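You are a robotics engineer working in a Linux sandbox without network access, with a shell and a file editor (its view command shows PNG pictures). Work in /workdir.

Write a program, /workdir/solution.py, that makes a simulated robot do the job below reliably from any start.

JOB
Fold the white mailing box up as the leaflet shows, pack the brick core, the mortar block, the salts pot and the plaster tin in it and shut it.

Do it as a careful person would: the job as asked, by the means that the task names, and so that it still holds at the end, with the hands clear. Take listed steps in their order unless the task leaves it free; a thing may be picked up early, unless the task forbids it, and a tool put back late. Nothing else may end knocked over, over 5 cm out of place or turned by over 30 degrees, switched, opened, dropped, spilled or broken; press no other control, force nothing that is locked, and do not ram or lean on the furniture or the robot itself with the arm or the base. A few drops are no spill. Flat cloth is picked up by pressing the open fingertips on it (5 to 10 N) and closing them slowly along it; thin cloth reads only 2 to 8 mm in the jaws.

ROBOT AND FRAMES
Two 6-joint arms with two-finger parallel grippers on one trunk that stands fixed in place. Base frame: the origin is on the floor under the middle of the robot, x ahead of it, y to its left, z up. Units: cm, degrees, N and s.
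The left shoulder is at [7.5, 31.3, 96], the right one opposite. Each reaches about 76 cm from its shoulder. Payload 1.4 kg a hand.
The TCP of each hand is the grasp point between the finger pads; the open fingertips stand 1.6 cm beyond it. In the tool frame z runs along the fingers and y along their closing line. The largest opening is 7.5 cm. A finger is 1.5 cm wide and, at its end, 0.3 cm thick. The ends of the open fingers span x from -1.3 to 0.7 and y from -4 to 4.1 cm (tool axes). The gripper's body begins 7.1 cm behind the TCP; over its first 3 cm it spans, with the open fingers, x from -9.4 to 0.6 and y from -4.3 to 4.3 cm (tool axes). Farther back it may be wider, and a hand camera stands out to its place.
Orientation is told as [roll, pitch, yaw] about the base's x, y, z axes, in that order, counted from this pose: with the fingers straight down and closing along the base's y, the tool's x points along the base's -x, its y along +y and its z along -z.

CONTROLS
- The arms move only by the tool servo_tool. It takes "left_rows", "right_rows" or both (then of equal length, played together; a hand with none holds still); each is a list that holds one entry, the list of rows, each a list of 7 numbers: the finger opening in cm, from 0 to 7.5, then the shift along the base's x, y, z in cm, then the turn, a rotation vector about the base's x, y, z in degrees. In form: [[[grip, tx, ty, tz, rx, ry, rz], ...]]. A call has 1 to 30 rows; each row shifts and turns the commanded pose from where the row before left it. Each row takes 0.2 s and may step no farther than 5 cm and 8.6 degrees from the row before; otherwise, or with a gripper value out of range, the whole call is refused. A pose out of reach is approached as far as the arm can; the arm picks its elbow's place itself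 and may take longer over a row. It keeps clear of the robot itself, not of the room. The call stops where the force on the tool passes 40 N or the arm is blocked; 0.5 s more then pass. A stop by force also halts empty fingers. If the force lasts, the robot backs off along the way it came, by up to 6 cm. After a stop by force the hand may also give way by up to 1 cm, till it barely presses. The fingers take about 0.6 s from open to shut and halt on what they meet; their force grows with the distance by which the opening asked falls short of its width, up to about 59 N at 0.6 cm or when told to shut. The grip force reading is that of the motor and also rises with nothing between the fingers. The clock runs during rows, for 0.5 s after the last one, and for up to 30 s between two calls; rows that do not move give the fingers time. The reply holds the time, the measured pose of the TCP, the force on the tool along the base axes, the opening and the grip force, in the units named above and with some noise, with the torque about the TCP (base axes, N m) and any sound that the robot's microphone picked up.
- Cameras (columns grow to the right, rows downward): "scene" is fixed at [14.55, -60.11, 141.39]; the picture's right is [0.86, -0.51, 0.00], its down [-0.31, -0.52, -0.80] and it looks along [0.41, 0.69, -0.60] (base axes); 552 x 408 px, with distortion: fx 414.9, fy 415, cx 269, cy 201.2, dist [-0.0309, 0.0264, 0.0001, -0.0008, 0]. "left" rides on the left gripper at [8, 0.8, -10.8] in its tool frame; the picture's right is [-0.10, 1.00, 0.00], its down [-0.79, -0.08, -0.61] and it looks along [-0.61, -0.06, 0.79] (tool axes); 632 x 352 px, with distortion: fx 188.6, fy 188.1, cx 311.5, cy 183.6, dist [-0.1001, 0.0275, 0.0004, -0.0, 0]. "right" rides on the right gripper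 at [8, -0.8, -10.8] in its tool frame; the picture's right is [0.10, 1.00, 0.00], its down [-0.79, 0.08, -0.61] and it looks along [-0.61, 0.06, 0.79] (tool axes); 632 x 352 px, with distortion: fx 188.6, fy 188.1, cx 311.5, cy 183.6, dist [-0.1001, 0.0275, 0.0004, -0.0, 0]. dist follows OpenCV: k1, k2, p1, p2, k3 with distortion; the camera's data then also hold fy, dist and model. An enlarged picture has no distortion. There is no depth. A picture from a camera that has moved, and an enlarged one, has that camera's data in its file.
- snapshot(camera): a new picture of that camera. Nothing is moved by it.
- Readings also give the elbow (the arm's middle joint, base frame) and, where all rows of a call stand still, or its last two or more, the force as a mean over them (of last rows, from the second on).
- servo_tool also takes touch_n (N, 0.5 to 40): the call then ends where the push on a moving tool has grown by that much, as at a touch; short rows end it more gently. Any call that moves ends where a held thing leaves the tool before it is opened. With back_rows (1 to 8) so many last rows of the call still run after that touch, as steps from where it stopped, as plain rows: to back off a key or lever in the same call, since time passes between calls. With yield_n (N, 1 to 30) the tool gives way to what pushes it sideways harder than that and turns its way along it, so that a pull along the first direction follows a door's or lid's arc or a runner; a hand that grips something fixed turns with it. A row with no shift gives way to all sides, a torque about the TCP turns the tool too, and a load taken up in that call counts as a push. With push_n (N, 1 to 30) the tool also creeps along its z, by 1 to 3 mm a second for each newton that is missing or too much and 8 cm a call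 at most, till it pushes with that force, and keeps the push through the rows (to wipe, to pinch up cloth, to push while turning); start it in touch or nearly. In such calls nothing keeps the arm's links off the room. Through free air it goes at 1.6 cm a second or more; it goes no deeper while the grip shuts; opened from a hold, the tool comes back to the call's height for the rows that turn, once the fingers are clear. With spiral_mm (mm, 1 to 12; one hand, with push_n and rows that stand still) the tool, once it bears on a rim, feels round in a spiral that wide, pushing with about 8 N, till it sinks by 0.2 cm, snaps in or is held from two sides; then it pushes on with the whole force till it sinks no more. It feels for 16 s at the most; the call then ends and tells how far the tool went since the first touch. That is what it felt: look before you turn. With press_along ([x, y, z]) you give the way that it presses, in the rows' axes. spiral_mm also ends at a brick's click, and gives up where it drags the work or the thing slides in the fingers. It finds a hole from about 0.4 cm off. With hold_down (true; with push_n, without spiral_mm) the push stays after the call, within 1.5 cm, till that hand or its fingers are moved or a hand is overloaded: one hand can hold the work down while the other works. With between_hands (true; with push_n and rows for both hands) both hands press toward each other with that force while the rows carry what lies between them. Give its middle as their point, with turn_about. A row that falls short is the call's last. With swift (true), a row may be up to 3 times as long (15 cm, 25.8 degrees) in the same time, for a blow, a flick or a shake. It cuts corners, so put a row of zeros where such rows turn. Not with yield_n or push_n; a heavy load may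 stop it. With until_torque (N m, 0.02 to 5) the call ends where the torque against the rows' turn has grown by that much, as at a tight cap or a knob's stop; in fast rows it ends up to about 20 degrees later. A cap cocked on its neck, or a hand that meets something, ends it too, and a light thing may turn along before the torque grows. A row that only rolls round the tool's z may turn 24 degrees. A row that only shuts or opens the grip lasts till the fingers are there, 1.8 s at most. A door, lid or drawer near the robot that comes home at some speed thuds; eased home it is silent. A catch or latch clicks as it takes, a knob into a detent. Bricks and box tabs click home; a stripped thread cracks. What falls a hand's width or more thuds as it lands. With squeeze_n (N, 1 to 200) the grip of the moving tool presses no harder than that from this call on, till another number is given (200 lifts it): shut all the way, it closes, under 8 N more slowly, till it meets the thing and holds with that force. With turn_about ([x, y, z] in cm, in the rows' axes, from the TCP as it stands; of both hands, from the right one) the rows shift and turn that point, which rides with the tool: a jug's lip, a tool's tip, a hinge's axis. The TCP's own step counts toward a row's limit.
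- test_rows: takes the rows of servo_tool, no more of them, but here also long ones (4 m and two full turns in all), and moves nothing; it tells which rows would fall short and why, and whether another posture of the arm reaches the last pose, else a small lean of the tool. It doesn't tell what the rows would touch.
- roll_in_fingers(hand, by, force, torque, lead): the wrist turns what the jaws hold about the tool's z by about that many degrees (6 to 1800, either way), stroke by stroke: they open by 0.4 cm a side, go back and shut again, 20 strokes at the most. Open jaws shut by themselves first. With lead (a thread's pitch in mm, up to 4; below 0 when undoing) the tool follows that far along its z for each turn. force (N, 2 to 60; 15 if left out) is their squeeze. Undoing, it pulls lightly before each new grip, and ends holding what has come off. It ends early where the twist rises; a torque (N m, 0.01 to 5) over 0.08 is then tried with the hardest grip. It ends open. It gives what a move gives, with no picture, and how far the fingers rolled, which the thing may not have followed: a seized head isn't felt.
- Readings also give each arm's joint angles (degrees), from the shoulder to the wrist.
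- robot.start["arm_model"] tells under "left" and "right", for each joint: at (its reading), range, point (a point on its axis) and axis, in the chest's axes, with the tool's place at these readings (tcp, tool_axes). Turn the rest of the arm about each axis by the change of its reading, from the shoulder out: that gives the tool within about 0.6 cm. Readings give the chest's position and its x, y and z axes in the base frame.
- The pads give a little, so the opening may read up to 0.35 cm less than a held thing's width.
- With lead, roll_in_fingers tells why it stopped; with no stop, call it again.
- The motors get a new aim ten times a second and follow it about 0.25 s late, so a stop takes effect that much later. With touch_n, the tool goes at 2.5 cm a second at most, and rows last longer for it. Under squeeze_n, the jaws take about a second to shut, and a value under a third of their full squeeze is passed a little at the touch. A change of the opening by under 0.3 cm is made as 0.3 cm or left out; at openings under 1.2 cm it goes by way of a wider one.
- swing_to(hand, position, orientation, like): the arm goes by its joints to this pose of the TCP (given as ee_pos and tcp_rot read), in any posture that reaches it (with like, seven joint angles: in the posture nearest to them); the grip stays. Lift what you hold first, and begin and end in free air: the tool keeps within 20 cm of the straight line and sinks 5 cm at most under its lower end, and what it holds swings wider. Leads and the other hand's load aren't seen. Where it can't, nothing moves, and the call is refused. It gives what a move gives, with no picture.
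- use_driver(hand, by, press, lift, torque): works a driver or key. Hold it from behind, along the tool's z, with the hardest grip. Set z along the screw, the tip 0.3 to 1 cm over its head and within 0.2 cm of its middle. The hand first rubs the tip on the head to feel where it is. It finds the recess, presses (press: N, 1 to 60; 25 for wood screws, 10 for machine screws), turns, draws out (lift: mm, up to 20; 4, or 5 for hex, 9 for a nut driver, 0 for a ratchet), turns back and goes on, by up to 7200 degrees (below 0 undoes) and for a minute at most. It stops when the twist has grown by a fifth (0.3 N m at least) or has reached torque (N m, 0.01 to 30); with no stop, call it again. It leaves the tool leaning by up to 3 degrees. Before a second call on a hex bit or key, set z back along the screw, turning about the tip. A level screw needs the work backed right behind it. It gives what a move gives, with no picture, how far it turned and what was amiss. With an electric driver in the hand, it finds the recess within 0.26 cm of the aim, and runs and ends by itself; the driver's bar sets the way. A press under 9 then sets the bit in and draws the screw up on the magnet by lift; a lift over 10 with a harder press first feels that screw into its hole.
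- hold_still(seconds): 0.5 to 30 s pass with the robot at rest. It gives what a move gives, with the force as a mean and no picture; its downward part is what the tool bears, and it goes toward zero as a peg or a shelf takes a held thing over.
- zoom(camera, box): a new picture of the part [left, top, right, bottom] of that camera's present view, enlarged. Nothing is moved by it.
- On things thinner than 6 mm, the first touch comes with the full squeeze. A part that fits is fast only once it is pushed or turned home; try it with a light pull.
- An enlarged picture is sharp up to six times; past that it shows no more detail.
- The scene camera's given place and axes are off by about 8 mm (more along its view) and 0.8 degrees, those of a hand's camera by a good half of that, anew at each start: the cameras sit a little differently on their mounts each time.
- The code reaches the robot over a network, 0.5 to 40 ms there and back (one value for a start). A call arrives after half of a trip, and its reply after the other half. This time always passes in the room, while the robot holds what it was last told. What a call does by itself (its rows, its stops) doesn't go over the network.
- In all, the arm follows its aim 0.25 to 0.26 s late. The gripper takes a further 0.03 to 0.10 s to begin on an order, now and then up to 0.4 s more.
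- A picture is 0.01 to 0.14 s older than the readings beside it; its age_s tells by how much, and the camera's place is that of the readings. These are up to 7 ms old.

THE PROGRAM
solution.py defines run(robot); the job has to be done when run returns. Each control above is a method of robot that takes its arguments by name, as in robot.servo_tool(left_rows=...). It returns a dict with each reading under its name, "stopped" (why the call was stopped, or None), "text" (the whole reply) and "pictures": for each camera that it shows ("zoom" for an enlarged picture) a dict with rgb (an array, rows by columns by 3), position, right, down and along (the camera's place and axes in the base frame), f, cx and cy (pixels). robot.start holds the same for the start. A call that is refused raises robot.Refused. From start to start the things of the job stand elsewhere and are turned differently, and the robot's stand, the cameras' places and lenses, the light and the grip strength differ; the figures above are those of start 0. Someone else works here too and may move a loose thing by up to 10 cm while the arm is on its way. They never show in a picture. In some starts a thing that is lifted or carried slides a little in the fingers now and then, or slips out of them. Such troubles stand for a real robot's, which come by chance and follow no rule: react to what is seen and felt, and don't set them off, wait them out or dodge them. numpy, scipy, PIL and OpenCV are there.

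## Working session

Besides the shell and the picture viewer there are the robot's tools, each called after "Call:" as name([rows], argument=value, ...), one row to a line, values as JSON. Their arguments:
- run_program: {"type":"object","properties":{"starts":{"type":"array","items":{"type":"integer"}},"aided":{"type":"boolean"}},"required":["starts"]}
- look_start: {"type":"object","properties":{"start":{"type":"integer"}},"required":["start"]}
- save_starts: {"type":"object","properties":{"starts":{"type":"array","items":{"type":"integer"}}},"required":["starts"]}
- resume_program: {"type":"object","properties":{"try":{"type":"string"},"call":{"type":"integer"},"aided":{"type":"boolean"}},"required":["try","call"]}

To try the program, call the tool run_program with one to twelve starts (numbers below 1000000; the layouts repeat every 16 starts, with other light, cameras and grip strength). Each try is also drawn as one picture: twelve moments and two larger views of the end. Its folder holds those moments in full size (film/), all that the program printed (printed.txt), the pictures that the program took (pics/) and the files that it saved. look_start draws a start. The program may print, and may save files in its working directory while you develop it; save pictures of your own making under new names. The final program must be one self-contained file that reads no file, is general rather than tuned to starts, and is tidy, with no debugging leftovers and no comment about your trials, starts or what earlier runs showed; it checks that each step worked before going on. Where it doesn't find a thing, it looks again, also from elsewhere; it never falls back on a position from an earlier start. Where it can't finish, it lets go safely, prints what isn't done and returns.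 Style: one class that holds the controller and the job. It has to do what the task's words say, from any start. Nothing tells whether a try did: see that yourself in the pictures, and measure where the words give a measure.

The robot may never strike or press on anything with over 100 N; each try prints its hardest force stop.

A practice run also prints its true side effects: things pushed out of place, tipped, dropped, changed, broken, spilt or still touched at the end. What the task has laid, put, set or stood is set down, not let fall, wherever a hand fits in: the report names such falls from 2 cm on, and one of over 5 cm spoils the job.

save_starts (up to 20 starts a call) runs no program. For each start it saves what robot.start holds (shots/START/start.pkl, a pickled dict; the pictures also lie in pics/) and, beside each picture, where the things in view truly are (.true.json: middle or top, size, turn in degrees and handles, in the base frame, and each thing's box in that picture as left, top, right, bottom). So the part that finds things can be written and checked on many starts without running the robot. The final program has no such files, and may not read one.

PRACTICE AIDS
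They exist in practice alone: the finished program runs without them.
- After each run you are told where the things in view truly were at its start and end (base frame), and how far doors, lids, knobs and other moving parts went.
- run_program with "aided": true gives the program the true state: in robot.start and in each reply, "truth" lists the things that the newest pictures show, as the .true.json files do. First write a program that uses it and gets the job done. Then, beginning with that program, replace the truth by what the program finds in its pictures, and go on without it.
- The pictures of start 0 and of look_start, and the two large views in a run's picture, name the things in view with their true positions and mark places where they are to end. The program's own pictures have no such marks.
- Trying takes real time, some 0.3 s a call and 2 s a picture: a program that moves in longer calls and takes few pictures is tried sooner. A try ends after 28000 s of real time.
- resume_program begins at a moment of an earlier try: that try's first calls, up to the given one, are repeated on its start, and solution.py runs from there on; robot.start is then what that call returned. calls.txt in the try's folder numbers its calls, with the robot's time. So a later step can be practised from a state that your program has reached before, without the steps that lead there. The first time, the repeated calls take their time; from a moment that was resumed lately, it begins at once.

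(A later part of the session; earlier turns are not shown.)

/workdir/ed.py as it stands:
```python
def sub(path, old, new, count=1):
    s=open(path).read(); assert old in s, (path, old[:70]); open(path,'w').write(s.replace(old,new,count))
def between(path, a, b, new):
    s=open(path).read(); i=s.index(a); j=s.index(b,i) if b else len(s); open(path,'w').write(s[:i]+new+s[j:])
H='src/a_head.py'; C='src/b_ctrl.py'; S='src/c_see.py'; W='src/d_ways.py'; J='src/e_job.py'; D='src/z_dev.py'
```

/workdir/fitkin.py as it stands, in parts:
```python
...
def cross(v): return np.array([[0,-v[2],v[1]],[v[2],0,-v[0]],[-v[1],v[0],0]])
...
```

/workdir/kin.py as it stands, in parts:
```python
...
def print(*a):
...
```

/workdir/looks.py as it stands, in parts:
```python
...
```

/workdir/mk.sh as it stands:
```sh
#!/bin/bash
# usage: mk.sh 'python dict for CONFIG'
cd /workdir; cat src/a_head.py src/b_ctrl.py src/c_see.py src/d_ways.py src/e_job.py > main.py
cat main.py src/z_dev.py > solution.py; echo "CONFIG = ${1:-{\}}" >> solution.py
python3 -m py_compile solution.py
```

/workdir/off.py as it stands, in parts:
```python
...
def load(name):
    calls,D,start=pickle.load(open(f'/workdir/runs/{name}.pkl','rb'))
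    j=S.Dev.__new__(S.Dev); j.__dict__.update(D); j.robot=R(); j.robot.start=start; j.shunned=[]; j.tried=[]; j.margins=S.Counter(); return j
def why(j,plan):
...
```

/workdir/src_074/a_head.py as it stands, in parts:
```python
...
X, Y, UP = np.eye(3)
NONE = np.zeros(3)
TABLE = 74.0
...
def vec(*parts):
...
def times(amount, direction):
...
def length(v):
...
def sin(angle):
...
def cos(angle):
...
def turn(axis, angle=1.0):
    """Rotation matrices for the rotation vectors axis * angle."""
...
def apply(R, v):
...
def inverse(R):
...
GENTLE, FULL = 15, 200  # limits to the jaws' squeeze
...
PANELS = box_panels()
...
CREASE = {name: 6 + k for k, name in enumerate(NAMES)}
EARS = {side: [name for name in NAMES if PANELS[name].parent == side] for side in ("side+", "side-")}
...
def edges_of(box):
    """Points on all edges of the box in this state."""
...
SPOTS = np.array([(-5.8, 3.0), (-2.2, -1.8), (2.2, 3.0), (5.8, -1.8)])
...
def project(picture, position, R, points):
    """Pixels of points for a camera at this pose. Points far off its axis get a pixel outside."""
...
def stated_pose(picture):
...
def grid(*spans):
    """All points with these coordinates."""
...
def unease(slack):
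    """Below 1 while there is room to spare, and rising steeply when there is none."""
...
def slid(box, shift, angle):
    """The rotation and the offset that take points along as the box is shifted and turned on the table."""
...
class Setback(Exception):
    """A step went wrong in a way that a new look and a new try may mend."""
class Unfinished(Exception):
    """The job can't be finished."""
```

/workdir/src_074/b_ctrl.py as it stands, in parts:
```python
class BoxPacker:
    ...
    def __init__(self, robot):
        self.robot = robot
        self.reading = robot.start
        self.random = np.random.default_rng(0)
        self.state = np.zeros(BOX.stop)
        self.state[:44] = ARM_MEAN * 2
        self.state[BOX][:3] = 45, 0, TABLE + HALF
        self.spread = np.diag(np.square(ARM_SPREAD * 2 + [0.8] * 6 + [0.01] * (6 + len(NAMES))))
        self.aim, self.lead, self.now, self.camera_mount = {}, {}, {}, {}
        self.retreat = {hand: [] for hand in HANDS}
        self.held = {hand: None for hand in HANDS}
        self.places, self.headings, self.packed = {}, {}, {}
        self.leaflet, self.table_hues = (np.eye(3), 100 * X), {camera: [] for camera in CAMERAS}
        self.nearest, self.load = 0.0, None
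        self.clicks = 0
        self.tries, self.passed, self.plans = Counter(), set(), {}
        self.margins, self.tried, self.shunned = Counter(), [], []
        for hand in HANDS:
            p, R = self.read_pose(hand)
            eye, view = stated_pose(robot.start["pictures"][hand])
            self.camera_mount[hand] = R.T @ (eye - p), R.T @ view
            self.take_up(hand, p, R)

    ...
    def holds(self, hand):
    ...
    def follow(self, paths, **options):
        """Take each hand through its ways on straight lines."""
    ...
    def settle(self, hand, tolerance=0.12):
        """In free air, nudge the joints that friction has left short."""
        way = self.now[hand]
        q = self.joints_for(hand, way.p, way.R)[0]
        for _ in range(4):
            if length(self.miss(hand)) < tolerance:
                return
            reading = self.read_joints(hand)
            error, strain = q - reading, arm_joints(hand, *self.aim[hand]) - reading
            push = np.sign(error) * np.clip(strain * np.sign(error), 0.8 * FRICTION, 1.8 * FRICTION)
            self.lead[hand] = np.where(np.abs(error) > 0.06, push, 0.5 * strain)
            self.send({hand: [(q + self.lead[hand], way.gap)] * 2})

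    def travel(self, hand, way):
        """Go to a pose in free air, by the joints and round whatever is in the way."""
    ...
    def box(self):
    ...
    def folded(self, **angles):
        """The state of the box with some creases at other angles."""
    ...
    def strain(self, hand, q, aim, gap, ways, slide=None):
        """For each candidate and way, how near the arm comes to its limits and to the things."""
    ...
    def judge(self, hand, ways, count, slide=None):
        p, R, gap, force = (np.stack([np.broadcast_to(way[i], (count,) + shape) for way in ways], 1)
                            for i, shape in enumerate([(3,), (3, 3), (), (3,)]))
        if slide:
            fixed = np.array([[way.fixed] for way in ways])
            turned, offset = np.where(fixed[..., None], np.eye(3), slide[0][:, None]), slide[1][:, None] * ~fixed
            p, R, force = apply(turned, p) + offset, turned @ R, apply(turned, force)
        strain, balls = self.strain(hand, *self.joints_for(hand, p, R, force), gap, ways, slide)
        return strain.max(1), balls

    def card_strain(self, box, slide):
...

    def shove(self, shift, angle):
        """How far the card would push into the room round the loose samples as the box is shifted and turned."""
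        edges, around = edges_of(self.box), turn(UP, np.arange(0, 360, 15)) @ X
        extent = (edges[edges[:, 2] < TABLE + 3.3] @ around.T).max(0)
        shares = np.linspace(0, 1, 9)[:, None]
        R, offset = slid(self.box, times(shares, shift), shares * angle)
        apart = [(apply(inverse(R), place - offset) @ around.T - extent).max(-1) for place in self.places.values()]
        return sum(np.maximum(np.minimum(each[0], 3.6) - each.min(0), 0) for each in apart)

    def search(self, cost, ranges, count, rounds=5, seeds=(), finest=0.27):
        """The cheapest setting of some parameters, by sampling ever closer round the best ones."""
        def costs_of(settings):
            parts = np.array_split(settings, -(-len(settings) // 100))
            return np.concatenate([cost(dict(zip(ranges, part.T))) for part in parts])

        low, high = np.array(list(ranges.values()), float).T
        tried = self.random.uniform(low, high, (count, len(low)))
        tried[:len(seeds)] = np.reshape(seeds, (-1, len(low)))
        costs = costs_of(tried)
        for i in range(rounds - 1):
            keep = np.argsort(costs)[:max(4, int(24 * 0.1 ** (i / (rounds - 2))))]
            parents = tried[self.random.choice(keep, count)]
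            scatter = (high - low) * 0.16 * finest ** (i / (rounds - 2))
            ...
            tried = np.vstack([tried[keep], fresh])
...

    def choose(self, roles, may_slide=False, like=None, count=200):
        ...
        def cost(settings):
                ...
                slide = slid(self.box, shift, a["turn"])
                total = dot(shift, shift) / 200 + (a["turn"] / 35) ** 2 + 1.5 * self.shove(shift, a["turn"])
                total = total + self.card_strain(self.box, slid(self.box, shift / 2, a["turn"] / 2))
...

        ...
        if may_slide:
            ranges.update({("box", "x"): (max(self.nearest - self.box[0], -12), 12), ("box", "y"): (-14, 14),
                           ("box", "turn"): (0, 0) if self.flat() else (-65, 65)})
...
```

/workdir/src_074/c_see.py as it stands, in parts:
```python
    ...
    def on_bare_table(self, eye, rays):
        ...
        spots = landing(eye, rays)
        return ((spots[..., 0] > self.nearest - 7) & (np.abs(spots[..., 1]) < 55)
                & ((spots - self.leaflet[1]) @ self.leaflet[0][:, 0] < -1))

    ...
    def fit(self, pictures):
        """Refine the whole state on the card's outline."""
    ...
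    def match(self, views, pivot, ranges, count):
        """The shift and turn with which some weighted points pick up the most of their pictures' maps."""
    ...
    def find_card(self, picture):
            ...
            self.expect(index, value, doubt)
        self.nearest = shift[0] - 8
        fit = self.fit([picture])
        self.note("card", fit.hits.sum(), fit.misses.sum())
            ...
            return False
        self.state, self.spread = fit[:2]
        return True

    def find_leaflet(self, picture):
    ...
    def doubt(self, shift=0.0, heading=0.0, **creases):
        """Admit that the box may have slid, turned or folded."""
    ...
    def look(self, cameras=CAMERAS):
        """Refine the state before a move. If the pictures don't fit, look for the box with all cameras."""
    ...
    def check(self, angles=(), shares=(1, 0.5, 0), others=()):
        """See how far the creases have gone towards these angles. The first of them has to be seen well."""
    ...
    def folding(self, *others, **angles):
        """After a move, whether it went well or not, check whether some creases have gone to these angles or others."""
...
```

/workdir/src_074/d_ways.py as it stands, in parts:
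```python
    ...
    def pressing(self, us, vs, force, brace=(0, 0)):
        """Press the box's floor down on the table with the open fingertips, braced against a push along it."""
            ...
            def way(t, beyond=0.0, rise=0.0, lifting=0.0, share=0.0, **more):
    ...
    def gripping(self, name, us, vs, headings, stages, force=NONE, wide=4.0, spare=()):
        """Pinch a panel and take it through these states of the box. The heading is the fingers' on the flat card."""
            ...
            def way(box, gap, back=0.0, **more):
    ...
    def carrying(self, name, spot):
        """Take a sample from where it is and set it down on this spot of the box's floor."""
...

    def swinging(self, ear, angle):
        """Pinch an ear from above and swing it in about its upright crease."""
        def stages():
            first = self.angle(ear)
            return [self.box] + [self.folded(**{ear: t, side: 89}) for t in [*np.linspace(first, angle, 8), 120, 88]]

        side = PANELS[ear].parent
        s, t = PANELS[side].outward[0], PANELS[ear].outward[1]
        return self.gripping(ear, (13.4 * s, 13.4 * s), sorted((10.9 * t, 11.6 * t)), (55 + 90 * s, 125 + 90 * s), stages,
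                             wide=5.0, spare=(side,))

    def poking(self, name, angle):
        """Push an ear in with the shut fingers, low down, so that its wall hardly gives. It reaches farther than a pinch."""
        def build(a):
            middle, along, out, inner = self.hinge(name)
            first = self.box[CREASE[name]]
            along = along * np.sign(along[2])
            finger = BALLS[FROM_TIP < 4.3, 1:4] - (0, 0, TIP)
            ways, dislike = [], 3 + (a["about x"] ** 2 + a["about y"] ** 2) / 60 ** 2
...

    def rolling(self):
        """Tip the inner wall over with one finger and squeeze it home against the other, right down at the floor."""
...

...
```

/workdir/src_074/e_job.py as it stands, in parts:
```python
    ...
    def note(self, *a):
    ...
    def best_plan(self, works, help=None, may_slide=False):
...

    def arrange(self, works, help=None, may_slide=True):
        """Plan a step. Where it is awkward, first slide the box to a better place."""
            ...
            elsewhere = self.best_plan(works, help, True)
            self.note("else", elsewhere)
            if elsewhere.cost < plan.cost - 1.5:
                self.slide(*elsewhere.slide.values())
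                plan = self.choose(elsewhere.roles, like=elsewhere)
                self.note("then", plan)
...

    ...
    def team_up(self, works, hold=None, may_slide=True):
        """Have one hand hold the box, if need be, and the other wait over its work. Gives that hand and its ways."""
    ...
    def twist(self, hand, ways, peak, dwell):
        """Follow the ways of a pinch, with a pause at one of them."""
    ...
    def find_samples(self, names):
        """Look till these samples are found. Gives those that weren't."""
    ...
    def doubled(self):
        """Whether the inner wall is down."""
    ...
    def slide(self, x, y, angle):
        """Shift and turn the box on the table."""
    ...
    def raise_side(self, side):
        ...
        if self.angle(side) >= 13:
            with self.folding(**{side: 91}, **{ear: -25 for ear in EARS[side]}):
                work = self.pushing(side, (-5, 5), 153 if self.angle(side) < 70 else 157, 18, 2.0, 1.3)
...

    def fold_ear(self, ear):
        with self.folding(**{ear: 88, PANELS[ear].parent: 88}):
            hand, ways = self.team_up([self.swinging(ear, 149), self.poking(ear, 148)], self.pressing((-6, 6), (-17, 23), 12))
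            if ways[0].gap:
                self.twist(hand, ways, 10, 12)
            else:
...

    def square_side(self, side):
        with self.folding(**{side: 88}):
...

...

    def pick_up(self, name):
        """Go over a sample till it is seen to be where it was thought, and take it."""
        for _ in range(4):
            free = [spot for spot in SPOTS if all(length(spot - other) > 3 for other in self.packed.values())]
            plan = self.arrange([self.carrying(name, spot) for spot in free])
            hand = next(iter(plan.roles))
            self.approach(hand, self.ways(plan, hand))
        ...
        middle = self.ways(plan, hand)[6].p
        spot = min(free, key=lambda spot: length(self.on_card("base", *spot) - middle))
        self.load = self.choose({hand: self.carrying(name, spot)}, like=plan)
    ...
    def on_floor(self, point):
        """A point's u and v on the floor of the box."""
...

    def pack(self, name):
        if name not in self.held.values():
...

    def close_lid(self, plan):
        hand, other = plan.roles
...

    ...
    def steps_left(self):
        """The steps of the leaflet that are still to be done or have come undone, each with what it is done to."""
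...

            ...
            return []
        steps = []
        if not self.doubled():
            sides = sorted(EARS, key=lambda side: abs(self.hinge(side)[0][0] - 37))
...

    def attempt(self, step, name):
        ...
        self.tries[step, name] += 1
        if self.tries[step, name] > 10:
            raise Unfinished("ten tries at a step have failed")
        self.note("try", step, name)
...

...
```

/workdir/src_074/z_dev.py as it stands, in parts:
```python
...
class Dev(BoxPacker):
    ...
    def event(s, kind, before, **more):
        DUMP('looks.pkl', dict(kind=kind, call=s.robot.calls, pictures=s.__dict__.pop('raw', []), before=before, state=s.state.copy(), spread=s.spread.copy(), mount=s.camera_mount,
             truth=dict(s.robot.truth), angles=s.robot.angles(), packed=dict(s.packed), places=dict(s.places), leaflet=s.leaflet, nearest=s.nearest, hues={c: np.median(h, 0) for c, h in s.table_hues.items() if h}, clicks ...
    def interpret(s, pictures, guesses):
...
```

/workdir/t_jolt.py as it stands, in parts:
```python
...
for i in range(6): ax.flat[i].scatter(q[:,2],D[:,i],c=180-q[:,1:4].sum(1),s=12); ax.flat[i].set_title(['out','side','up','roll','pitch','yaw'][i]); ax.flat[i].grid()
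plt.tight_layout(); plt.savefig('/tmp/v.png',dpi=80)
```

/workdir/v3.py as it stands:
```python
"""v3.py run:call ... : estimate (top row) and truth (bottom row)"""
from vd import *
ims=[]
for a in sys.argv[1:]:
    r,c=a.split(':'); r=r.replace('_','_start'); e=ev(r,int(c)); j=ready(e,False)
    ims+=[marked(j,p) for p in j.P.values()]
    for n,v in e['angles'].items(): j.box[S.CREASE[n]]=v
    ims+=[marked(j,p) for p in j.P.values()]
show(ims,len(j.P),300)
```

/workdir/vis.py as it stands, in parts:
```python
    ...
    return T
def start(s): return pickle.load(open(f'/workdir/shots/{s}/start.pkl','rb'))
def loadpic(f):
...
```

```bash
cd /workdir; for a in "113 front ear+" "114 front ear+" "121 back ear+" "125 front ear+"; do set -- $a; echo $a; awk -v pat="fold_ear $2 $3 call" 'index($0,pat){p=1;next} /^==/{p=0} p' runs/074_start$1/log.txt | grep -v "^   \." | cut -c1-170 | grep "then\|plan" | tail -2;  awk -v pat="fold_ear $2 $3 call" 'index($0,pat){p=1;next} /^==/{p=0} p' runs/074_start$1/log.txt | grep "^   \." | tail -5 | cut -c1-150; done; cat recs.py | head -30
```

```text
113 front ear+
 c160 plan 0.3 r{u:-13 v:1.7 heading:0.83 flip:-0.28}
 c178 then 0.6 r{u:13 v:-11 heading:186 flip:0.19} l{u:1.3 v:23 heading:-79 lean:-0.087 effort:1}
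   . c200 r z3.5 0.1 -0.1 0.0 F -0.2 0.3 -0.5 g 0.22 | fe+=94
   . c201 r z3.5 -0.2 -0.4 0.0 F 0.1 1.2 1.5 g 0.22 | fe+=116 at=37.9,-8.1,0/0
   . c202 r z3.7 -3.0 -1.0 0.2 F 3.8 3.0 1.1 g 0.29 | fe+=126 s+=84 at=36.3,-7.3,-7/0
   . c204 r z4.0 -1.7 -0.1 0.6 F 2.1 -0.3 -1.7 g 0.22 | lid=2 fe+=82 s+=81 at=36.5,-7.3,-6/0
   . c205 r | back=-2 fe+=76
114 front ear+
 c228 plan 0.2 l{u:13 v:4 heading:182 flip:-0.68}
 c247 then 0.4 r{u:13 v:-11 heading:188 flip:0.3} l{u:5 v:23 heading:56 lean:-3.3 effort:1}
   . c267 r z3.4 0.1 -0.1 -0.1 F -0.2 0.2 0.1 g 0.22 | fe+=94
   . c268 r z3.4 0.1 -0.3 -0.0 F -0.2 1.0 0.8 g 0.22 | fe+=118
   . c269 r z3.6 -1.9 -0.9 0.2 F 2.6 2.7 0.2 g 0.25 | fe+=131 s+=85 at=31.1,-5.4,1/0
   . c271 r z3.7 -1.2 -0.1 0.3 F 1.3 -0.3 -1.8 g 0.22 | fe+=84 s+=82
   . c272 r | fe+=78
121 back ear+
 c212 plan 1.2 l{u:13 v:11 heading:167 flip:-0.77} r{u:-3.6 v:-14 heading:41 lean:-16 effort:0.99}
   . c229 l z3.5 -0.6 0.8 0.1 F 0.7 -1.6 1.4 g 0.28 | be+=116 s+=81 at=37.5,-3.8,38/0
   . c230 l z3.5 -3.0 2.4 0.1 F 4.4 -4.0 -0.2 g 0.28 | be+=124 s+=79 at=36.8,-4.4,48/0
   . c232 l z4.4 -1.0 0.7 0.9 F 0.8 -0.8 -3.4 g 0.22 | front=2 be+=81 s+=76 at=37.8,-4.3,44/2
   . c233 l | front=0 be+=75 at=37.8,-4.3,44/0
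   . c234 r | at=37.7,-4.3,44/0
125 front ear+
 c374 plan 0.5 r{u:13 v:-11 heading:191 flip:0.85} l{u:2.3 v:21 heading:20 lean:-3.8 effort:1}
   . c394 r z3.5 -0.0 -0.1 0.0 F 0.1 0.7 -0.3 g 0.2 | fe+=92
   . c395 r z3.5 0.1 -0.1 0.1 F 0.1 1.3 -0.4 g 0.22 | back=-2 lid=2 fe+=119 s+=85 at=37.6,6.2,-21/1
   . c396 r z3.5 -3.0 -0.9 0.1 F 4.8 1.9 1.6 g 0.28 | back=0 lid=0 fe+=126 s+=83 at=36.5,7.7,-29/0
   . c398 r z4.4 -1.5 -0.2 0.9 F 2.0 0.5 -2.7 g 0.22 | back=-2 lid=3 fe+=81 s+=80 at=37.0,7.5,-28/1
   . c399 r | lid=1 be+=-40 fe+=76 at=37.0,7.5,-28/0
import sys,pickle,numpy as np
import main as M
np.set_printoptions(precision=1,suppress=True,linewidth=200)
run,h,a,b=sys.argv[1],sys.argv[2],int(sys.argv[3]),int(sys.argv[4]); names=sys.argv[5:]
with open(f'runs/{run}/rec.pkl','rb') as f:
    try:
        while 1:
            r=pickle.load(f)
            if a<=r['call']<=b:
                p,R,g,F,wp,wR,wg=r['hands'][h]; box=r['box']; R0=M.turn(M.UP,box[5]); t=r['truth']['white mailing box']
                print(r['call'],'tip',(p+1.6*R[:,2]-box[:3])@R0,'aim',(wp+1.6*wR[:,2]-box[:3])@R0,'z',R[:,2]@R0*10,'F',F@R0,'g',g,'q',M.arm_joints(h,p,R).round(0).astype(int),[round(box[M.CREASE[n]]) for n in names],t['centre'][:2],t['yaw'],t['tilt'])
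    except EOFError: pass
```

```bash
cd /workdir; python3 recs.py 074_start113 right 199 202 "front ear+"; python3 recs.py 074_start115 right 238 240 "front ear+"; python3 recs.py 074_start121 left 227 230 "back ear+"; python3 recs.py 074_start125 right 394 396 "front ear+"; echo good; grep -n "fold_ear" runs/074_start122/log.txt runs/074_start118/log.txt; for r in runs/074_start*; do awk -v r=$r '/^== .*fold_ear/{n=$4" "$5; p=1; next} /^==/{p=0} p&&/ (plan|then) .*u:-?13 v:-?1[12] /{plan=$0} p&&/e[+-]=1[2-5][0-9]/&&/ g 0/{last=$0; getline nx; if (nx !~ /e[+-]=1[2-5][0-9]/) {split(plan,a," "); split(last,b," "); match(last,/[fb]e[+-]=1../); print substr(r,15),n,a[4],a[6],a[7],"miss",b[5],b[6],substr(last,RSTART,RLENGTH)}}' $r/log.txt; done
```

```text
199 tip [ 7.  -8.7  3.3] aim [ 6.9 -8.7  3.3] z [-1.1 -0.4 -9.9] F [-0.1  0.1 -0.4] g 0.22 q [20 58 63 66  0 -5] [67] [38.1, -8.2] 0.0 0
200 tip [ 6.8 -7.1  3.3] aim [ 6.6 -7.   3.3] z [-1.2  0.1 -9.9] F [-0.2  0.3 -0.5] g 0.22 q [18 58 64 65  2 21] [94] [38.1, -8.2] 0.0 0
201 tip [ 6.9 -5.9  3.2] aim [ 7.1 -5.4  3.3] z [-1.   0.4 -9.9] F [0.1 1.2 1.5] g 0.22 q [17 55 70 61  4 43] [116] [37.9, -8.1] 0.0 0
202 tip [ 5.1 -5.4  3.4] aim [ 8.4 -4.2  3.3] z [-1.5  0.4 -9.9] F [3.8 3.  1.1] g 0.29 q [17 51 77 60  4 62] [126] [36.3, -7.3] -7.0 0
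238 tip [ 6.8 -6.8  3.2] aim [ 6.6 -6.9  3.3] z [ -0.7   0.2 -10. ] F [-0.3 -0.6  0.7] g 0.2 q [20 67 45 70  4 55] [95] [47.8, 0.0] -30.0 0
239 tip [ 7.2 -5.4  3.4] aim [ 7.1 -5.4  3.3] z [ -0.6   0.3 -10. ] F [ 0.   0.7 -1. ] g 0.2 q [20 64 50 66  4 79] [119] [47.8, 0.0] -30.0 0
240 tip [ 5.5 -5.8  3.7] aim [ 8.3 -4.2  3.3] z [-1.  -0.1 -9.9] F [ 3.8  2.8 -1.1] g 0.28 q [21 60 58 66  4 97] [126] [46.6, 0.8] -36.0 2
227 tip [6.7 8.2 3.3] aim [6.7 8.1 3.3] z [-2.3  0.5 -9.7] F [-0.1 -0.1  0.2] g 0.22 q [-27  54  73  62 -11 -47] [76] [37.9, -3.8] 36.0 0
228 tip [6.7 6.7 3.3] aim [6.6 6.6 3.3] z [-2.2 -0.4 -9.8] F [-0.1 -0.5  1.1] g 0.22 q [-26  49  82  53 -12 -70] [99] [37.9, -3.8] 36.0 0
229 tip [6.6 6.1 3.3] aim [7.2 5.2 3.3] z [-1.9 -0.9 -9.8] F [ 0.7 -1.6  1.4] g 0.28 q [-26  44  92  45 -12 -91] [116] [37.5, -3.8] 38.0 0
230 tip [5.1 6.9 3.2] aim [8.3 4.2 3.3] z [-2.  -0.9 -9.8] F [ 4.4 -4.  -0.2] g 0.28 q [ -28   39  101   40  -13 -111] [124] [36.8, -4.4] 48.0 0
394 tip [ 6.5 -7.1  3.4] aim [ 6.6 -7.   3.3] z [-2.   0.1 -9.8] F [ 0.1  0.7 -0.3] g 0.2 q [30 59 62 66  9 54] [92] [37.6, 6.2] -21.0 0
395 tip [ 7.2 -5.6  3.4] aim [ 7.1 -5.4  3.3] z [-1.7  0.8 -9.8] F [ 0.1  1.3 -0.4] g 0.22 q [29 53 73 56 10 80] [119] [37.6, 6.2] -21.0 1
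396 tip [ 5.1 -5.3  3.2] aim [ 8.3 -4.2  3.3] z [-1.7  0.9 -9.8] F [4.8 1.9 1.6] g 0.28 q [ 31  48  84  50  11 100] [126] [36.5, 7.7] -29.0 0
good
runs/074_start122/log.txt:140:== 7 fold_ear front ear+ call 262 t=454 cpu=63
runs/074_start122/log.txt:156:== 8 fold_ear back ear+ call 289 t=514 cpu=72
runs/074_start122/log.txt:182:== 9 fold_ear front ear- call 334 t=614 cpu=110
runs/074_start122/log.txt:208:== 10 fold_ear back ear- call 380 t=710 cpu=145
runs/074_start118/log.txt:102:== 3 fold_ear front ear+ call 195 t=314 cpu=49
runs/074_start118/log.txt:130:== 4 fold_ear back ear+ call 242 t=411 cpu=89
runs/074_start118/log.txt:156:== 5 fold_ear front ear- call 283 t=506 cpu=127
runs/074_start118/log.txt:182:== 6 fold_ear back ear- call 330 t=609 cpu=165
113 front ear+ r{u:13 heading:186 flip:0.19} miss -3.0 -1.0 fe+=126
113 front ear+ r{u:13 heading:173 flip:1} miss -0.3 0.1 fe+=148
114 front ear+ r{u:13 heading:188 flip:0.3} miss -1.9 -0.9 fe+=131
115 front ear+ r{u:13 heading:183 flip:0.79} miss -2.7 -1.4 fe+=126
121 back ear+ l{u:13 heading:167 flip:-0.77} miss -3.0 2.4 be+=124
121 back ear+ r{u:13 heading:208 flip:-0.42} miss -0.1 -0.1 be+=149
125 front ear+ r{u:13 heading:191 flip:0.85} miss -3.0 -0.9 fe+=126
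125 front ear+ l{u:13 heading:163 flip:0.56} miss 0.1 0.1 fe+=149
125 back ear+ l{u:13 heading:176 flip:-0.3} miss -2.6 0.7 be+=130
125 back ear+ l{u:13 heading:186 flip:-0.54} miss -0.2 -0.3 be+=149
```

```bash
cd /workdir; cat > _b.py <<'E'
import re,glob,numpy as np
rows=[]
for f in sorted(glob.glob('runs/074_start*/log.txt')):
    for sec in re.split(r'\n== ',open(f).read()):
        m=re.match(r'\d+ fold_ear (front|back) ear(.)',sec)
        if not m: continue
        pl=re.findall(r' (?:plan|then) [\d.]+ ([lr])\{u:(-?13) v:(-?1[12]) heading:(\S+) flip:(\S+)\} [lr]\{u',sec)
        if not pl: continue
        h,u,v,hd,fl=pl[-1]; hd=float(hd); fl=np.sign(float(fl)); t=1 if m[1]=='back' else -1
        z=np.array([np.cos(np.radians(hd)),np.sin(np.radians(hd)),0]); x=np.cross([0,0,fl],z)
        top=max(map(int,re.findall(r'[fb]e\%s=(\d+)'%m[2],''.join(l for l in sec.split('\n') if l.startswith('   .') and ' g ' in l)) or [0]))
        rows.append((x[1]*t>0,round(np.degrees(np.arcsin(z[1]*t))),v,top,f[14:17],m[1],m[2],h))
for r in sorted(rows): print(*r)
E
python3 _b.py
```

```text
False -14 -11 148 112 front - r
False -12 -12 148 114 front - r
False -9 -11 148 113 front - r
False -9 -11 148 117 front - r
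False -8 -12 149 124 front - r
False -7 -11 149 111 front - r
False -6 -11 149 118 front - r
False -1 -11 148 122 front + l
False 6 -11 148 121 front - r
False 9 11 148 118 back - r
False 10 11 149 115 back - l
False 14 11 149 111 back - r
False 16 11 148 126 back - r
False 19 11 148 124 back - r
False 19 11 149 113 back - r
False 19 12 148 122 back + l
False 20 11 148 125 back - r
False 21 -11 149 126 front - l
False 21 11 149 112 back - r
False 22 -11 148 125 front - l
False 22 11 148 114 back - r
False 23 11 149 117 back - r
False 24 12 149 121 back - r
True -28 11 149 121 back + r
True -17 -11 149 125 front + l
True -7 -12 148 113 front + r
True -6 11 149 125 back + l
True -4 -11 149 117 front + r
True -3 -11 148 118 front + r
True -3 11 147 117 back + l
True -3 11 149 113 back + l
True -3 11 149 126 back + l
True -3 12 149 118 back + l
True -1 -11 149 121 front + r
True -1 -12 148 126 front + r
True -1 11 141 122 back - r
True 0 -11 138 112 front + r
True 0 -11 146 115 front - r
True 0 11 136 112 back + l
True 0 11 143 124 back + l
True 0 11 149 111 back + l
True 1 -12 148 122 front - l
True 1 -12 148 124 front + r
True 1 11 140 114 back + l
True 3 -11 126 115 front + r
True 4 11 130 125 back + l
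True 6 -11 126 113 front + r
True 7 -11 138 111 front + r
True 8 -11 131 114 front + r
True 11 -11 126 125 front + r
True 13 11 124 121 back + l
```

```bash
cd /workdir; cat > _e1.py <<'E'
from ed import *
# ear pinch: heel cost, no poke
between(W,'    def swinging(self, ear, angle):','    def rolling(self):','''    def swinging(self, ear, angle):
        """Pinch an ear from above and swing it in about its upright crease."""
        def stages():
            first = self.angle(ear)
            return [self.box] + [self.folded(**{ear: t, side: 89}) for t in [*np.linspace(first, angle, 8), 120, 88]]

        def build(a):
            ways, dislike = pinch(a)
            # Fingers whose broad side is towards the crease lean away from it, or they would wedge against the wall.
            return ways, dislike + (a["flip"] * s * end < 0) * unease(-20 * end * sin(a["heading"]) - 0.7)

        side = PANELS[ear].parent
        s, end = PANELS[side].outward[0], PANELS[ear].outward[1]
        pinch, ranges = self.gripping(ear, (13.4 * s, 13.4 * s), sorted((11.1 * end, 11.7 * end)),
                                      (55 + 90 * s, 125 + 90 * s), stages, wide=5.0, spare=(side,))
        return build, ranges

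''')
between(J,'    def fold_ear(self, ear):','    def square_side','''    def fold_ear(self, ear):
        with self.folding(**{ear: 88, PANELS[ear].parent: 88}):
            self.twist(*self.team_up([self.swinging(ear, 149)], self.pressing((-6, 6), (-17, 23), 12)), 10, 12)

''')
sub(J,'**{ear: -25 for ear in EARS[side]}','**{ear: -33 for ear in EARS[side]}')
# making room
sub(C,'self.places, self.headings, self.packed = {}, {}, {}','self.places, self.headings, self.packed, self.in_the_way = {}, {}, {}, []')
between(C,'    def shove(self, shift, angle):','    def search','''    def shove(self, shift, angle):
        """How far the card would push into the room round each loose sample as the box is shifted and turned."""
        edges, around = edges_of(self.box), turn(UP, np.arange(0, 360, 15)) @ X
        extent = (edges[edges[:, 2] < TABLE + 3.3] @ around.T).max(0)
        shares = np.linspace(0, 1, 9)[:, None]
        R, offset = slid(self.box, times(shares, shift), shares * angle)
        apart = [(apply(inverse(R), place - offset) @ around.T - extent).max(-1) for place in self.places.values()]
        return [np.maximum(np.minimum(each[0], 3.6) - each.min(0), 0) for each in apart]

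''')
sub(C,'1.5 * self.shove(shift, a["turn"])','1.5 * sum(self.shove(shift, a["turn"]))')
sub(J,'''            self.note("else", elsewhere)
''','''            self.note("else", elsewhere)
            if self.angle("back") < 15:
                self.demand_room(works, help, min(plan.cost, elsewhere.cost))
''')
sub(J,'''    def arrange(self, works''','''    def demand_room(self, works, help, cost):
        """Put a step off if it is awkward at this cost only because samples lie where the card has to go."""
        if cost < 7.5:
            return
        places, self.places = self.places, {}
        plan = self.best_plan(works, help, True)
        self.places = places
        self.note("free", plan)
        if plan.cost < min(cost - 3, 10):
            x, y, angle = plan.slide.values()
            self.in_the_way = [name for name, depth in zip(places, self.shove(vec(x, y, 0), angle)) if depth > 0.7]
        if self.in_the_way:
            raise Setback("a sample is in the way")

    def arrange(self, works''')
between(J,'    def pick_up(self, name):','        for _ in range(4):\n            free','''    def pick_up(self, name, spots, may_slide=True):
        """Go over a sample till it is seen to be where it was thought, and take it so that it can go on one of these spots."""
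''')
sub(J,'''            free = [spot for spot in SPOTS if all(length(spot - other) > 3 for other in self.packed.values())]
            plan = self.arrange([self.carrying(name, spot) for spot in free])
''','''            plan = self.arrange([self.carrying(name, spot) for spot in spots], may_slide=may_slide)
''')
sub(J,'spot = min(free, key','spot = min(spots, key')
between(J,'    def pack(self, name):','    def close_lid','''    def set_down(self, name):
        """Set the held sample down on its spot. Gives where that is."""
        hand = next(iter(self.load.roles))
        self.travel(hand, self.ways(self.load, hand)[4])
        self.doubt(0.5, 2)
        self.look()
        ways = self.ways(self.load, hand)
        self.follow({hand: [way._replace(gap=0) for way in ways[4:7]]})
        still_held, self.held[hand] = self.holds(hand), None
        self.follow({hand: [ways[6]._replace(force=NONE, step=1)]}, squeeze_n=FULL)
        self.follow({hand: ways[7:]})
        if not still_held:
            raise Setback("the %s has slipped out" % name)
        return ways[6].p - 0.9 * UP

    def place_of(self, name):
        if name not in self.places and self.find_samples([name]):
            raise Setback("the %s can't be found" % name)
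        return self.places[name]

    def clear_away(self, name):
        """Move a sample aside, to where the card can't reach it."""
        if name not in self.held.values():
            side = np.sign(self.place_of(name)[1])
            spots = grid(self.nearest + np.array([-4, 2, 8]), side * 44, TABLE)
            spots = [spot for spot in spots if all(length(spot - place) > 7 for place in self.places.values())] or spots
            self.pick_up(name, self.on_floor(np.array(spots)), False)
        self.places[name] = self.set_down(name)
        self.in_the_way.remove(name)

    def pack(self, name):
        if name not in self.held.values():
            if (np.abs(self.on_floor(self.place_of(name)) - (0, 1)) < (6.6, 3.3)).all():
                self.packed[name] = self.on_floor(self.places.pop(name))
                return
            self.pick_up(name, [spot for spot in SPOTS if all(length(spot - other) > 3 for other in self.packed.values())])
        self.packed[name] = self.on_floor(self.set_down(name))
        self.check()

''')
sub(J,'''        steps = []
        if not self.doubled():''','''        steps = [("clear_away", name) for name in self.in_the_way]
        if not self.doubled():''')
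sub(J,'''        if self.tries[step, name] > 10:
            raise Unfinished("ten tries at a step have failed")''','''        if self.tries[step, name] > 15:
            raise Unfinished("fifteen tries at a step have failed")''')
E
python3 _e1.py; sed -i 's/j.margins=S.Counter(); return j/j.margins=S.Counter(); j.in_the_way=[]; return j/' off.py; ./mk.sh "{'tries':9}"; for s in 0 1 2 3 4 5 6 7 8 9 10 11 12 13 14 15; do python3 - <<E
import json,glob
f=glob.glob('/workdir/shots/$s/*scene*.true.json')
if f:
    T=json.load(open(f[0])); T=T['things'] if isinstance(T,dict) else T
    print($s,[(t['name'][:7],round(t['centre'][0]),round(t['centre'][1])) for t in T if 'centre' in t and (t['name']=='white mailing box' or 'white' not in t['name'])])
E
done; ls shots | head -30
```

```text
0
1
10
11
12
13
14
15
2
3
4
5
6
7
8
9
```

```bash
cd /workdir; ls shots/3 shots/3/*; python3 - <<'E'
import json,glob
for s in range(16):
    f=glob.glob(f'/workdir/shots/{s}/**/*scene*.true.json',recursive=True)
    if not f: print(s,'none'); continue
    T=json.load(open(f[0])); T=T['things'] if isinstance(T,dict) else T
    print(s,[(t['name'][:7],round(t['centre'][0]),round(t['centre'][1])) for t in T if 'centre' in t and (t['name']=='white mailing box' or 'white' not in t['name'])])
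E
```

```text
shots/3/start.pkl

shots/3:
pics
start.pkl

shots/3/pics:
000_left.json
000_left.png
000_left.true.json
000_right.json
000_right.png
000_right.true.json
000_scene.json
000_scene.png
000_scene.true.json
0 [('white m', 47, 8), ('brick c', 72, 39), ('mortar ', 64, 52), ('salts p', 64, -24), ('plaster', 46, -28)]
1 [('white m', 43, -2), ('brick c', 46, 30), ('mortar ', 51, 42), ('salts p', 40, -48), ('plaster', 31, -33)]
2 [('white m', 36, -2), ('brick c', 36, 33), ('mortar ', 45, 26), ('salts p', 28, -32), ('plaster', 47, -45)]
3 [('white m', 50, 3), ('brick c', 59, 38), ('mortar ', 36, 22), ('salts p', 39, -25), ('plaster', 62, -42)]
4 [('white m', 39, 6), ('brick c', 36, 40), ('mortar ', 25, 44), ('salts p', 56, -30), ('plaster', 38, -29)]
5 [('white m', 53, 9), ('brick c', 49, 48), ('mortar ', 70, 46), ('salts p', 68, -27), ('plaster', 53, -28)]
6 [('white m', 51, 4), ('brick c', 32, 38), ('mortar ', 52, 43), ('salts p', 41, -32), ('plaster', 66, -31)]
7 [('white m', 39, 1), ('brick c', 50, 40), ('mortar ', 50, 50), ('salts p', 42, -36), ('plaster', 36, -26)]
8 [('white m', 34, -4), ('brick c', 30, 45), ('mortar ', 29, 33), ('salts p', 46, -28), ('plaster', 37, -36)]
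9 [('white m', 35, -6), ('brick c', 31, 33), ('mortar ', 54, 33), ('salts p', 45, -38), ('plaster', 28, -36)]
10 [('white m', 47, 11), ('brick c', 31, 35), ('mortar ', 44, 47), ('salts p', 48, -23), ('plaster', 31, -33)]
11 [('white m', 45, 6), ('brick c', 54, 43), ('mortar ', 47, 49), ('salts p', 45, -22), ('plaster', 33, -27)]
12 [('white m', 45, -1), ('brick c', 41, 48), ('mortar ', 62, 46), ('salts p', 59, -26), ('plaster', 33, -27)]
13 [('white m', 40, 9), ('brick c', 25, 36), ('mortar ', 45, 44), ('salts p', 51, -18), ('plaster', 32, -20)]
14 [('white m', 50, -4), ('brick c', 45, 39), ('mortar ', 36, 45), ('salts p', 48, -34), ('plaster', 57, -37)]
15 [('white m', 44, -9), ('brick c', 48, 28), ('mortar ', 30, 31), ('salts p', 38, -32), ('plaster', 52, -37)]
```

```bash
cd /workdir; cat > _b.py <<'E'
from off import *
import glob,re
for d in sorted(glob.glob('runs/07[34]_start*')):
    try: j=load(d[5:]+'/state1')
    except Exception as e: continue
    t=j.old_truth['white mailing box']
    print(d[5:],int(d.split('start')[1])%16,'true',t['centre'][:2],t['yaw'],'model',j.box[S.POSE].round(1),'nearest+8 %.1f'%(j.nearest+8))
E
python3 _b.py; python3 - <<'E'
import json
T=json.load(open('/workdir/shots/3/pics/000_scene.true.json')); T=T['things'] if isinstance(T,dict) else T
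print([t['name'] for t in T])
E
```

```text
073_start100 4 true [38.9, 5.5] -15.0 model [ 38.8   5.5 -14.8] nearest+8 39.0
073_start101 5 true [52.8, 8.8] 19.0 model [52.8  8.2 18.4] nearest+8 52.4
073_start102 6 true [51.1, 3.8] 26.0 model [50.6  3.4 26.2] nearest+8 49.6
073_start103 7 true [39.1, 1.2] -4.0 model [38.4  1.6 -3.6] nearest+8 36.9
073_start104 8 true [34.5, -4.3] -4.0 model [34.7 -3.7 -2.5] nearest+8 34.4
073_start105 9 true [34.8, -6.1] 35.0 model [34.9 -7.  34.2] nearest+8 37.2
073_start107 11 true [44.8, 5.5] -24.0 model [ 43.1   5.6 -23.8] nearest+8 44.4
073_start110 14 true [49.7, -4.2] 22.0 model [49.5 -3.9 21.8] nearest+8 52.4
073_start111 15 true [43.5, -9.1] 31.0 model [42.9 -9.3 30.1] nearest+8 42.9
073_start96 0 true [47.0, 8.0] 15.0 model [45.8  8.1 14.9] nearest+8 49.3
073_start97 1 true [43.1, -2.1] 24.0 model [42.2 -1.1 25.3] nearest+8 45.2
073_start99 3 true [50.1, 3.3] -29.0 model [ 49.1   3.3 -29.6] nearest+8 49.2
074_start111 15 true [43.5, -9.1] 31.0 model [43.6 -9.1 30.4] nearest+8 42.8
074_start112 0 true [47.0, 8.0] 15.0 model [45.6  8.7 15.4] nearest+8 45.6
074_start113 1 true [43.1, -2.1] 24.0 model [42.5 -1.9 24.7] nearest+8 45.2
074_start114 2 true [35.6, -2.5] 28.0 model [35.1 -2.2 28.7] nearest+8 36.6
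074_start115 3 true [50.1, 3.3] -29.0 model [ 49.2   3.9 -29.1] nearest+8 53.5
074_start117 5 true [52.8, 8.8] 19.0 model [53.3  8.6 18.5] nearest+8 53.0
074_start118 6 true [51.1, 3.8] 26.0 model [50.9  3.7 26.3] nearest+8 51.0
074_start121 9 true [34.8, -6.1] 35.0 model [35.2 -6.5 34.3] nearest+8 37.0
074_start122 10 true [47.0, 10.7] 148.0 model [ 46.8  11.4 148.8] nearest+8 44.3
074_start124 12 true [44.7, -0.7] 23.0 model [44.8 -0.1 23.5] nearest+8 43.3
074_start125 13 true [39.9, 9.0] -14.0 model [ 38.9   8.6 -14.4] nearest+8 40.1
074_start126 14 true [49.7, -4.2] 22.0 model [49.1 -4.1 22. ] nearest+8 49.3
['white mailing box', 'brick core', 'white mailing box inside', 'mortar block', 'salts pot', 'plaster tin', 'white mailing box inner wall', 'white mailing box wall top', 'white mailing box left front ear', 'white mailing box front wall', 'white mailing box left side', 'white mailing box left back ear', 'white mailing box right front ear', 'white mailing box left lid wing', 'white mailing box back wall', 'white mailing box right side']
```

```bash
cd /workdir; grep -n "nearest" src/*.py | grep -v "a_head"; cat > _e1.py <<'E'
from ed import *
sub(C,'self.nearest, self.load = 0.0, None','self.home, self.load = NONE, None')
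sub(C,'max(self.nearest - self.box[0], -12)','max(self.home[0] - 8 - self.box[0], -12)')
sub(S,'(spots[..., 0] > self.nearest - 7)','(spots[..., 0] > self.home[0] - 15)')
sub(S,'        self.nearest = shift[0] - 8\n','        self.home = self.box[:3].copy()\n')
sub(S,'''        self.state, self.spread = fit[:2]
        return True''','''        self.state, self.spread = fit[:2]
        self.home = self.box[:3].copy()
        return True''')
sub(J,'''            side = np.sign(self.place_of(name)[1])
            spots = grid(self.nearest + np.array([-4, 2, 8]), side * 44, TABLE)
''','''            spots = self.home + grid((-11, -5, 1), 43 * np.sign(self.place_of(name)[1] - self.home[1]), 0)
''')
sub(D,'nearest=s.nearest','home=s.home')
sub('off.py','j.in_the_way=[]; return j','j.in_the_way=[]\n    if "home" not in D: j.home=pickle.load(open(f"/workdir/runs/{name.split(chr(47))[0]}/state1.pkl","rb"))[1]["state"][S.BOX][:3]\n    return j')
E
python3 _e1.py; grep -n nearest vd.py v3.py looks.py; ./mk.sh "{'tries':9}"; cat > _a.py <<'E'
from off import *
import time
j=load('074_start115/state7'); ear='back ear+'
j.slide=lambda *a: (j.box.__setitem__(S.POSE, j.box[S.POSE]+a))
t0=time.time()
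try: j.arrange([j.swinging(ear,149)], j.pressing((-6,6),(-17,23),12))
except S.Setback as e: print(e, j.in_the_way, time.time()-t0)
print(j.steps_left()[:3])
name='mortar block'
spots = j.home + S.grid((-11, -5, 1), 43, 0); print(spots)
p=j.arrange([j.carrying(name,s) for s in j.on_floor(spots)],may_slide=False); h=next(iter(p.roles)); w=j.ways(p,h)[6]; print(w.p)
j.places[name]=w.p-0.9*S.UP; j.in_the_way=[]; print(j.places)
j.arrange([j.swinging(ear,149)], j.pressing((-6,6),(-17,23),12))
E
python3 _a.py
```

```text
src/b_ctrl.py:18:        self.nearest, self.load = 0.0, None
src/b_ctrl.py:411:            ranges.update({("box", "x"): (max(self.nearest - self.box[0], -12), 12), ("box", "y"): (-14, 14),
src/c_see.py:74:        return ((spots[..., 0] > self.nearest - 7) & (np.abs(spots[..., 1]) < 55)
src/c_see.py:215:        self.nearest = shift[0] - 8
src/e_job.py:416:            spots = grid(self.nearest + np.array([-4, 2, 8]), side * 44, TABLE)
src/z_dev.py:94:             truth=dict(s.robot.truth), angles=s.robot.angles(), packed=dict(s.packed), places=dict(s.places), leaflet=s.leaflet, nearest=s.nearest, hues={c: np.median(h, 0) for c, h in s.table_hues.items() if h}, clicks=s.clicks, **more))
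vd.py:9:    j.leaflet=(np.eye(3),100*S.X); j.table_hues={c:[] for c in S.CAMERAS}; j.nearest=20; return j
vd.py:37:    j=job_for(e,before); j.table_hue=H; j.leaflet=leaflet_of(r); j.nearest=LAY[int(r.split('start')[1])%16]-8
vd.py:53:    j=job_for(e,before); j.table_hues={c:[e['hues'][c]]*5 if c in e['hues'] else [] for c in S.CAMERAS}; j.leaflet=e['leaflet']; j.nearest=e['nearest']; j.clicks=e['clicks']
 c0 plan 94.6 l{u:13 v:11 heading:178 flip:-0.42} r{u:2.7 v:-14 heading:-34 lean:-4.8 effort:0.95}
 c0 else 5.9 r{u:13 v:11 heading:173 flip:0.3} l{u:-3.8 v:-15 heading:-12 lean:-11 effort:0.95} SLIDE{x:-4.7 y:-0.29 turn:-53}
 c0 then 1.5 r{u:13 v:11 heading:173 flip:0.75} l{u:-2.3 v:-15 heading:-93 lean:-8.2 effort:0.98}
[('fold_ear', 'back ear+'), ('fold_ear', 'front ear-'), ('fold_ear', 'back ear-')]
[[38.16 46.95 74.14]
 [44.16 46.95 74.14]
 [50.16 46.95 74.14]]
 c0 plan 0.2 l{heading:15 lean:-7.1 turn:-25 u:-0.027 v:0.094}
[50.25 46.98 76.28]
{'brick core': array([58.27, 38.82, 75.45]), 'salts pot': array([ 38.02, -24.22,  75.5 ]), 'plaster tin': array([ 61.2 , -41.14,  75.3 ]), 'mortar block': array([50.25, 46.98, 75.38])}
 c0 plan 1.7 r{u:13 v:11 heading:173 flip:0.44} l{u:0.86 v:-16 heading:-87 lean:-0.46 effort:0.95}
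```

```bash
cd /workdir; cat > _b.py <<'E'
from off import *
import json,cv2
ims=[]
for s in range(16):
    st=pickle.load(open(f'shots/{s}/start.pkl','rb')); P=st['pictures']['scene']
    T=json.load(open(f'shots/{s}/pics/000_scene.true.json')); T=T['things'] if isinstance(T,dict) else T
    c=[t for t in T if t['name']=='white mailing box'][0]['centre']
    xs=c[0]+np.linspace(45,-35,160); ys=c[1]+np.linspace(75,-75,300)
    X,Y=np.meshgrid(xs,ys,indexing='ij'); px=S.project(P,*S.stated_pose(P),S.vec(X,Y,74.0)).astype(np.float32)
    im=cv2.remap(P['rgb'],px[...,0],px[...,1],cv2.INTER_LINEAR)
    r=int((45+20)*2); im[r,::4]=(255,0,0); im[:,int((75-43)*2)][::4]=(0,255,0); im[:,int((75+43)*2)][::4]=(0,255,0)
    cv2.putText(im,str(s),(3,15),0,0.5,(255,255,0)); ims.append(im)
M=np.vstack([np.hstack(ims[i:i+4]) for i in range(0,16,4)]); cv2.imwrite('/tmp/v.png',M[...,::-1])
E
python3 _b.py
```

```text
(no output)
```

View /tmp/v.png

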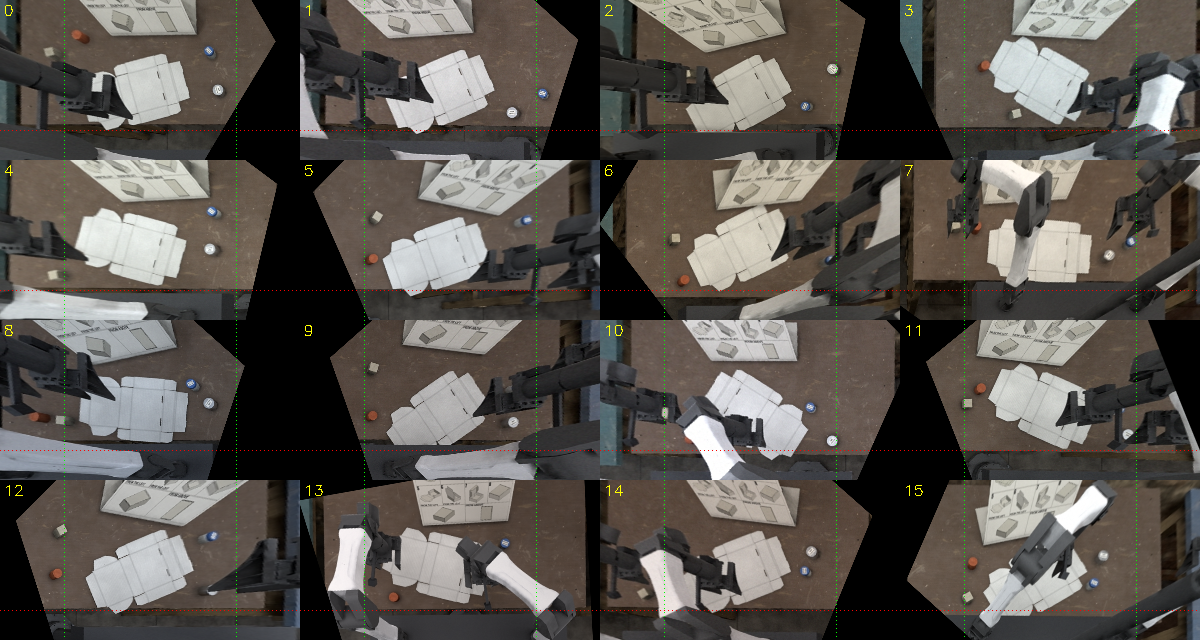

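```bash
cd /workdir; cat > _e1.py <<'E'
from ed import *
sub(C,'''        return strain.max(1), balls
''','''        off_table = unease(p[..., 0] - self.home[0] + 14) * ["base" in way.touch for way in ways]
        return (strain + off_table).max(1), balls
''')
E
python3 _e1.py; sed -i "s/j.nearest=20/j.home=np.array([28,0,74.])/; s/j.nearest=e\['nearest'\]/j.home=e['home'] if 'home' in e else np.array([e['nearest']+8,0,74])/" vd.py; ./mk.sh "{'tries':9}"; cat > _a.py <<'E'
from off import *
import time,re
# rehearse the ear phase offline from a state with both sides up
for run in sys.argv[1:]:
    m=re.search(r'== (\d+) fold_ear',open(f'runs/{run}/log.txt').read())
    j=load(f'{run}/state{m[1]}'); j.note=lambda *a: None
    j.slide=lambda *a: (j.box.__setitem__(S.POSE, j.box[S.POSE]+a))
    for side in S.EARS:
        for e in S.EARS[side]: j.box[S.CREASE[e]]=-38
    out=[str(j.box[S.POSE].round())]; t0=time.time()
    for ear in S.EARS['side+']+S.EARS['side-']:
        for _ in range(3):
            try:
                p=j.arrange([j.swinging(ear,149)], j.pressing((-6,6),(-17,23),12)); out.append('%s%.1f %s'%(next(iter(p.roles))[0],p.cost,j.box[S.POSE].round())); break
            except S.Setback as e:
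                out.append(f'{e} {j.in_the_way}')
                for name in j.in_the_way: j.places[name]=j.home+(-5,43*np.sign(j.places[name][1]),1.3)
                j.in_the_way=[]
        j.box[S.CREASE[ear]]=88
    print(run,int(run.split('start')[1])%16,*out,'%.0fs'%(time.time()-t0),flush=True)
E
(python3 _a.py 074_start115 073_start100 073_start103 073_start99 > /tmp/a1.txt 2>&1 &  python3 _a.py 073_start104 073_start107 074_start117 074_start121 > /tmp/a2.txt 2>&1; wait); cat /tmp/a1.txt /tmp/a2.txt
```

```text
074_start115 3 [ 47.   0. -29.] r1.6 [ 47.   0. -29.] a sample is in the way ['mortar block'] l0.3 [41.  3.  0.] l1.7 [41.  3.  0.] r1.4 [41.  3.  0.] 67s
073_start100 4 [ 39.   5. -16.] r0.4 [ 39.   5. -16.] l0.3 [34. -0. -7.] r0.4 [40. -3. 24.] r4.2 [40. -3. 24.] 62s
073_start103 7 [38.  2. -4.] r0.1 [38.  2. -4.] l0.3 [38.  2. -4.] l2.7 [38.  2. -4.] r3.6 [38.  2. -4.] 23s
073_start99 3 [ 44.  -2. -36.] r0.4 [ 47.  -3. -25.] a sample is in the way ['mortar block'] l0.4 [41.  4.  6.] l2.1 [41.  4.  6.] r0.7 [41.  4.  6.] 114s
073_start104 8 [35. -4. 30.] r0.5 [36. -2.  7.] l0.3 [36. -2.  7.] r0.2 [39. -3. 34.] r0.4 [42. -0. 24.] 103s
073_start107 11 [ 38.   4. -27.] r1.2 [ 38.   4. -27.] l0.3 [37.  3. -2.] l0.8 [46.  2. -6.] r1.2 [46.  2. -6.] 82s
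074_start117 5 [46.  2. 42.] r0.7 [45. -1. -9.] l0.2 [45.  5. 16.] r0.2 [52.  0. 36.] r1.5 [52.  0. 36.] 102s
074_start121 9 [38. -4. 36.] r0.4 [38. -6.  0.] l1.2 [38. -6.  0.] l2.1 [38. -6.  0.] r4.0 [38. -6.  0.] 46s
```

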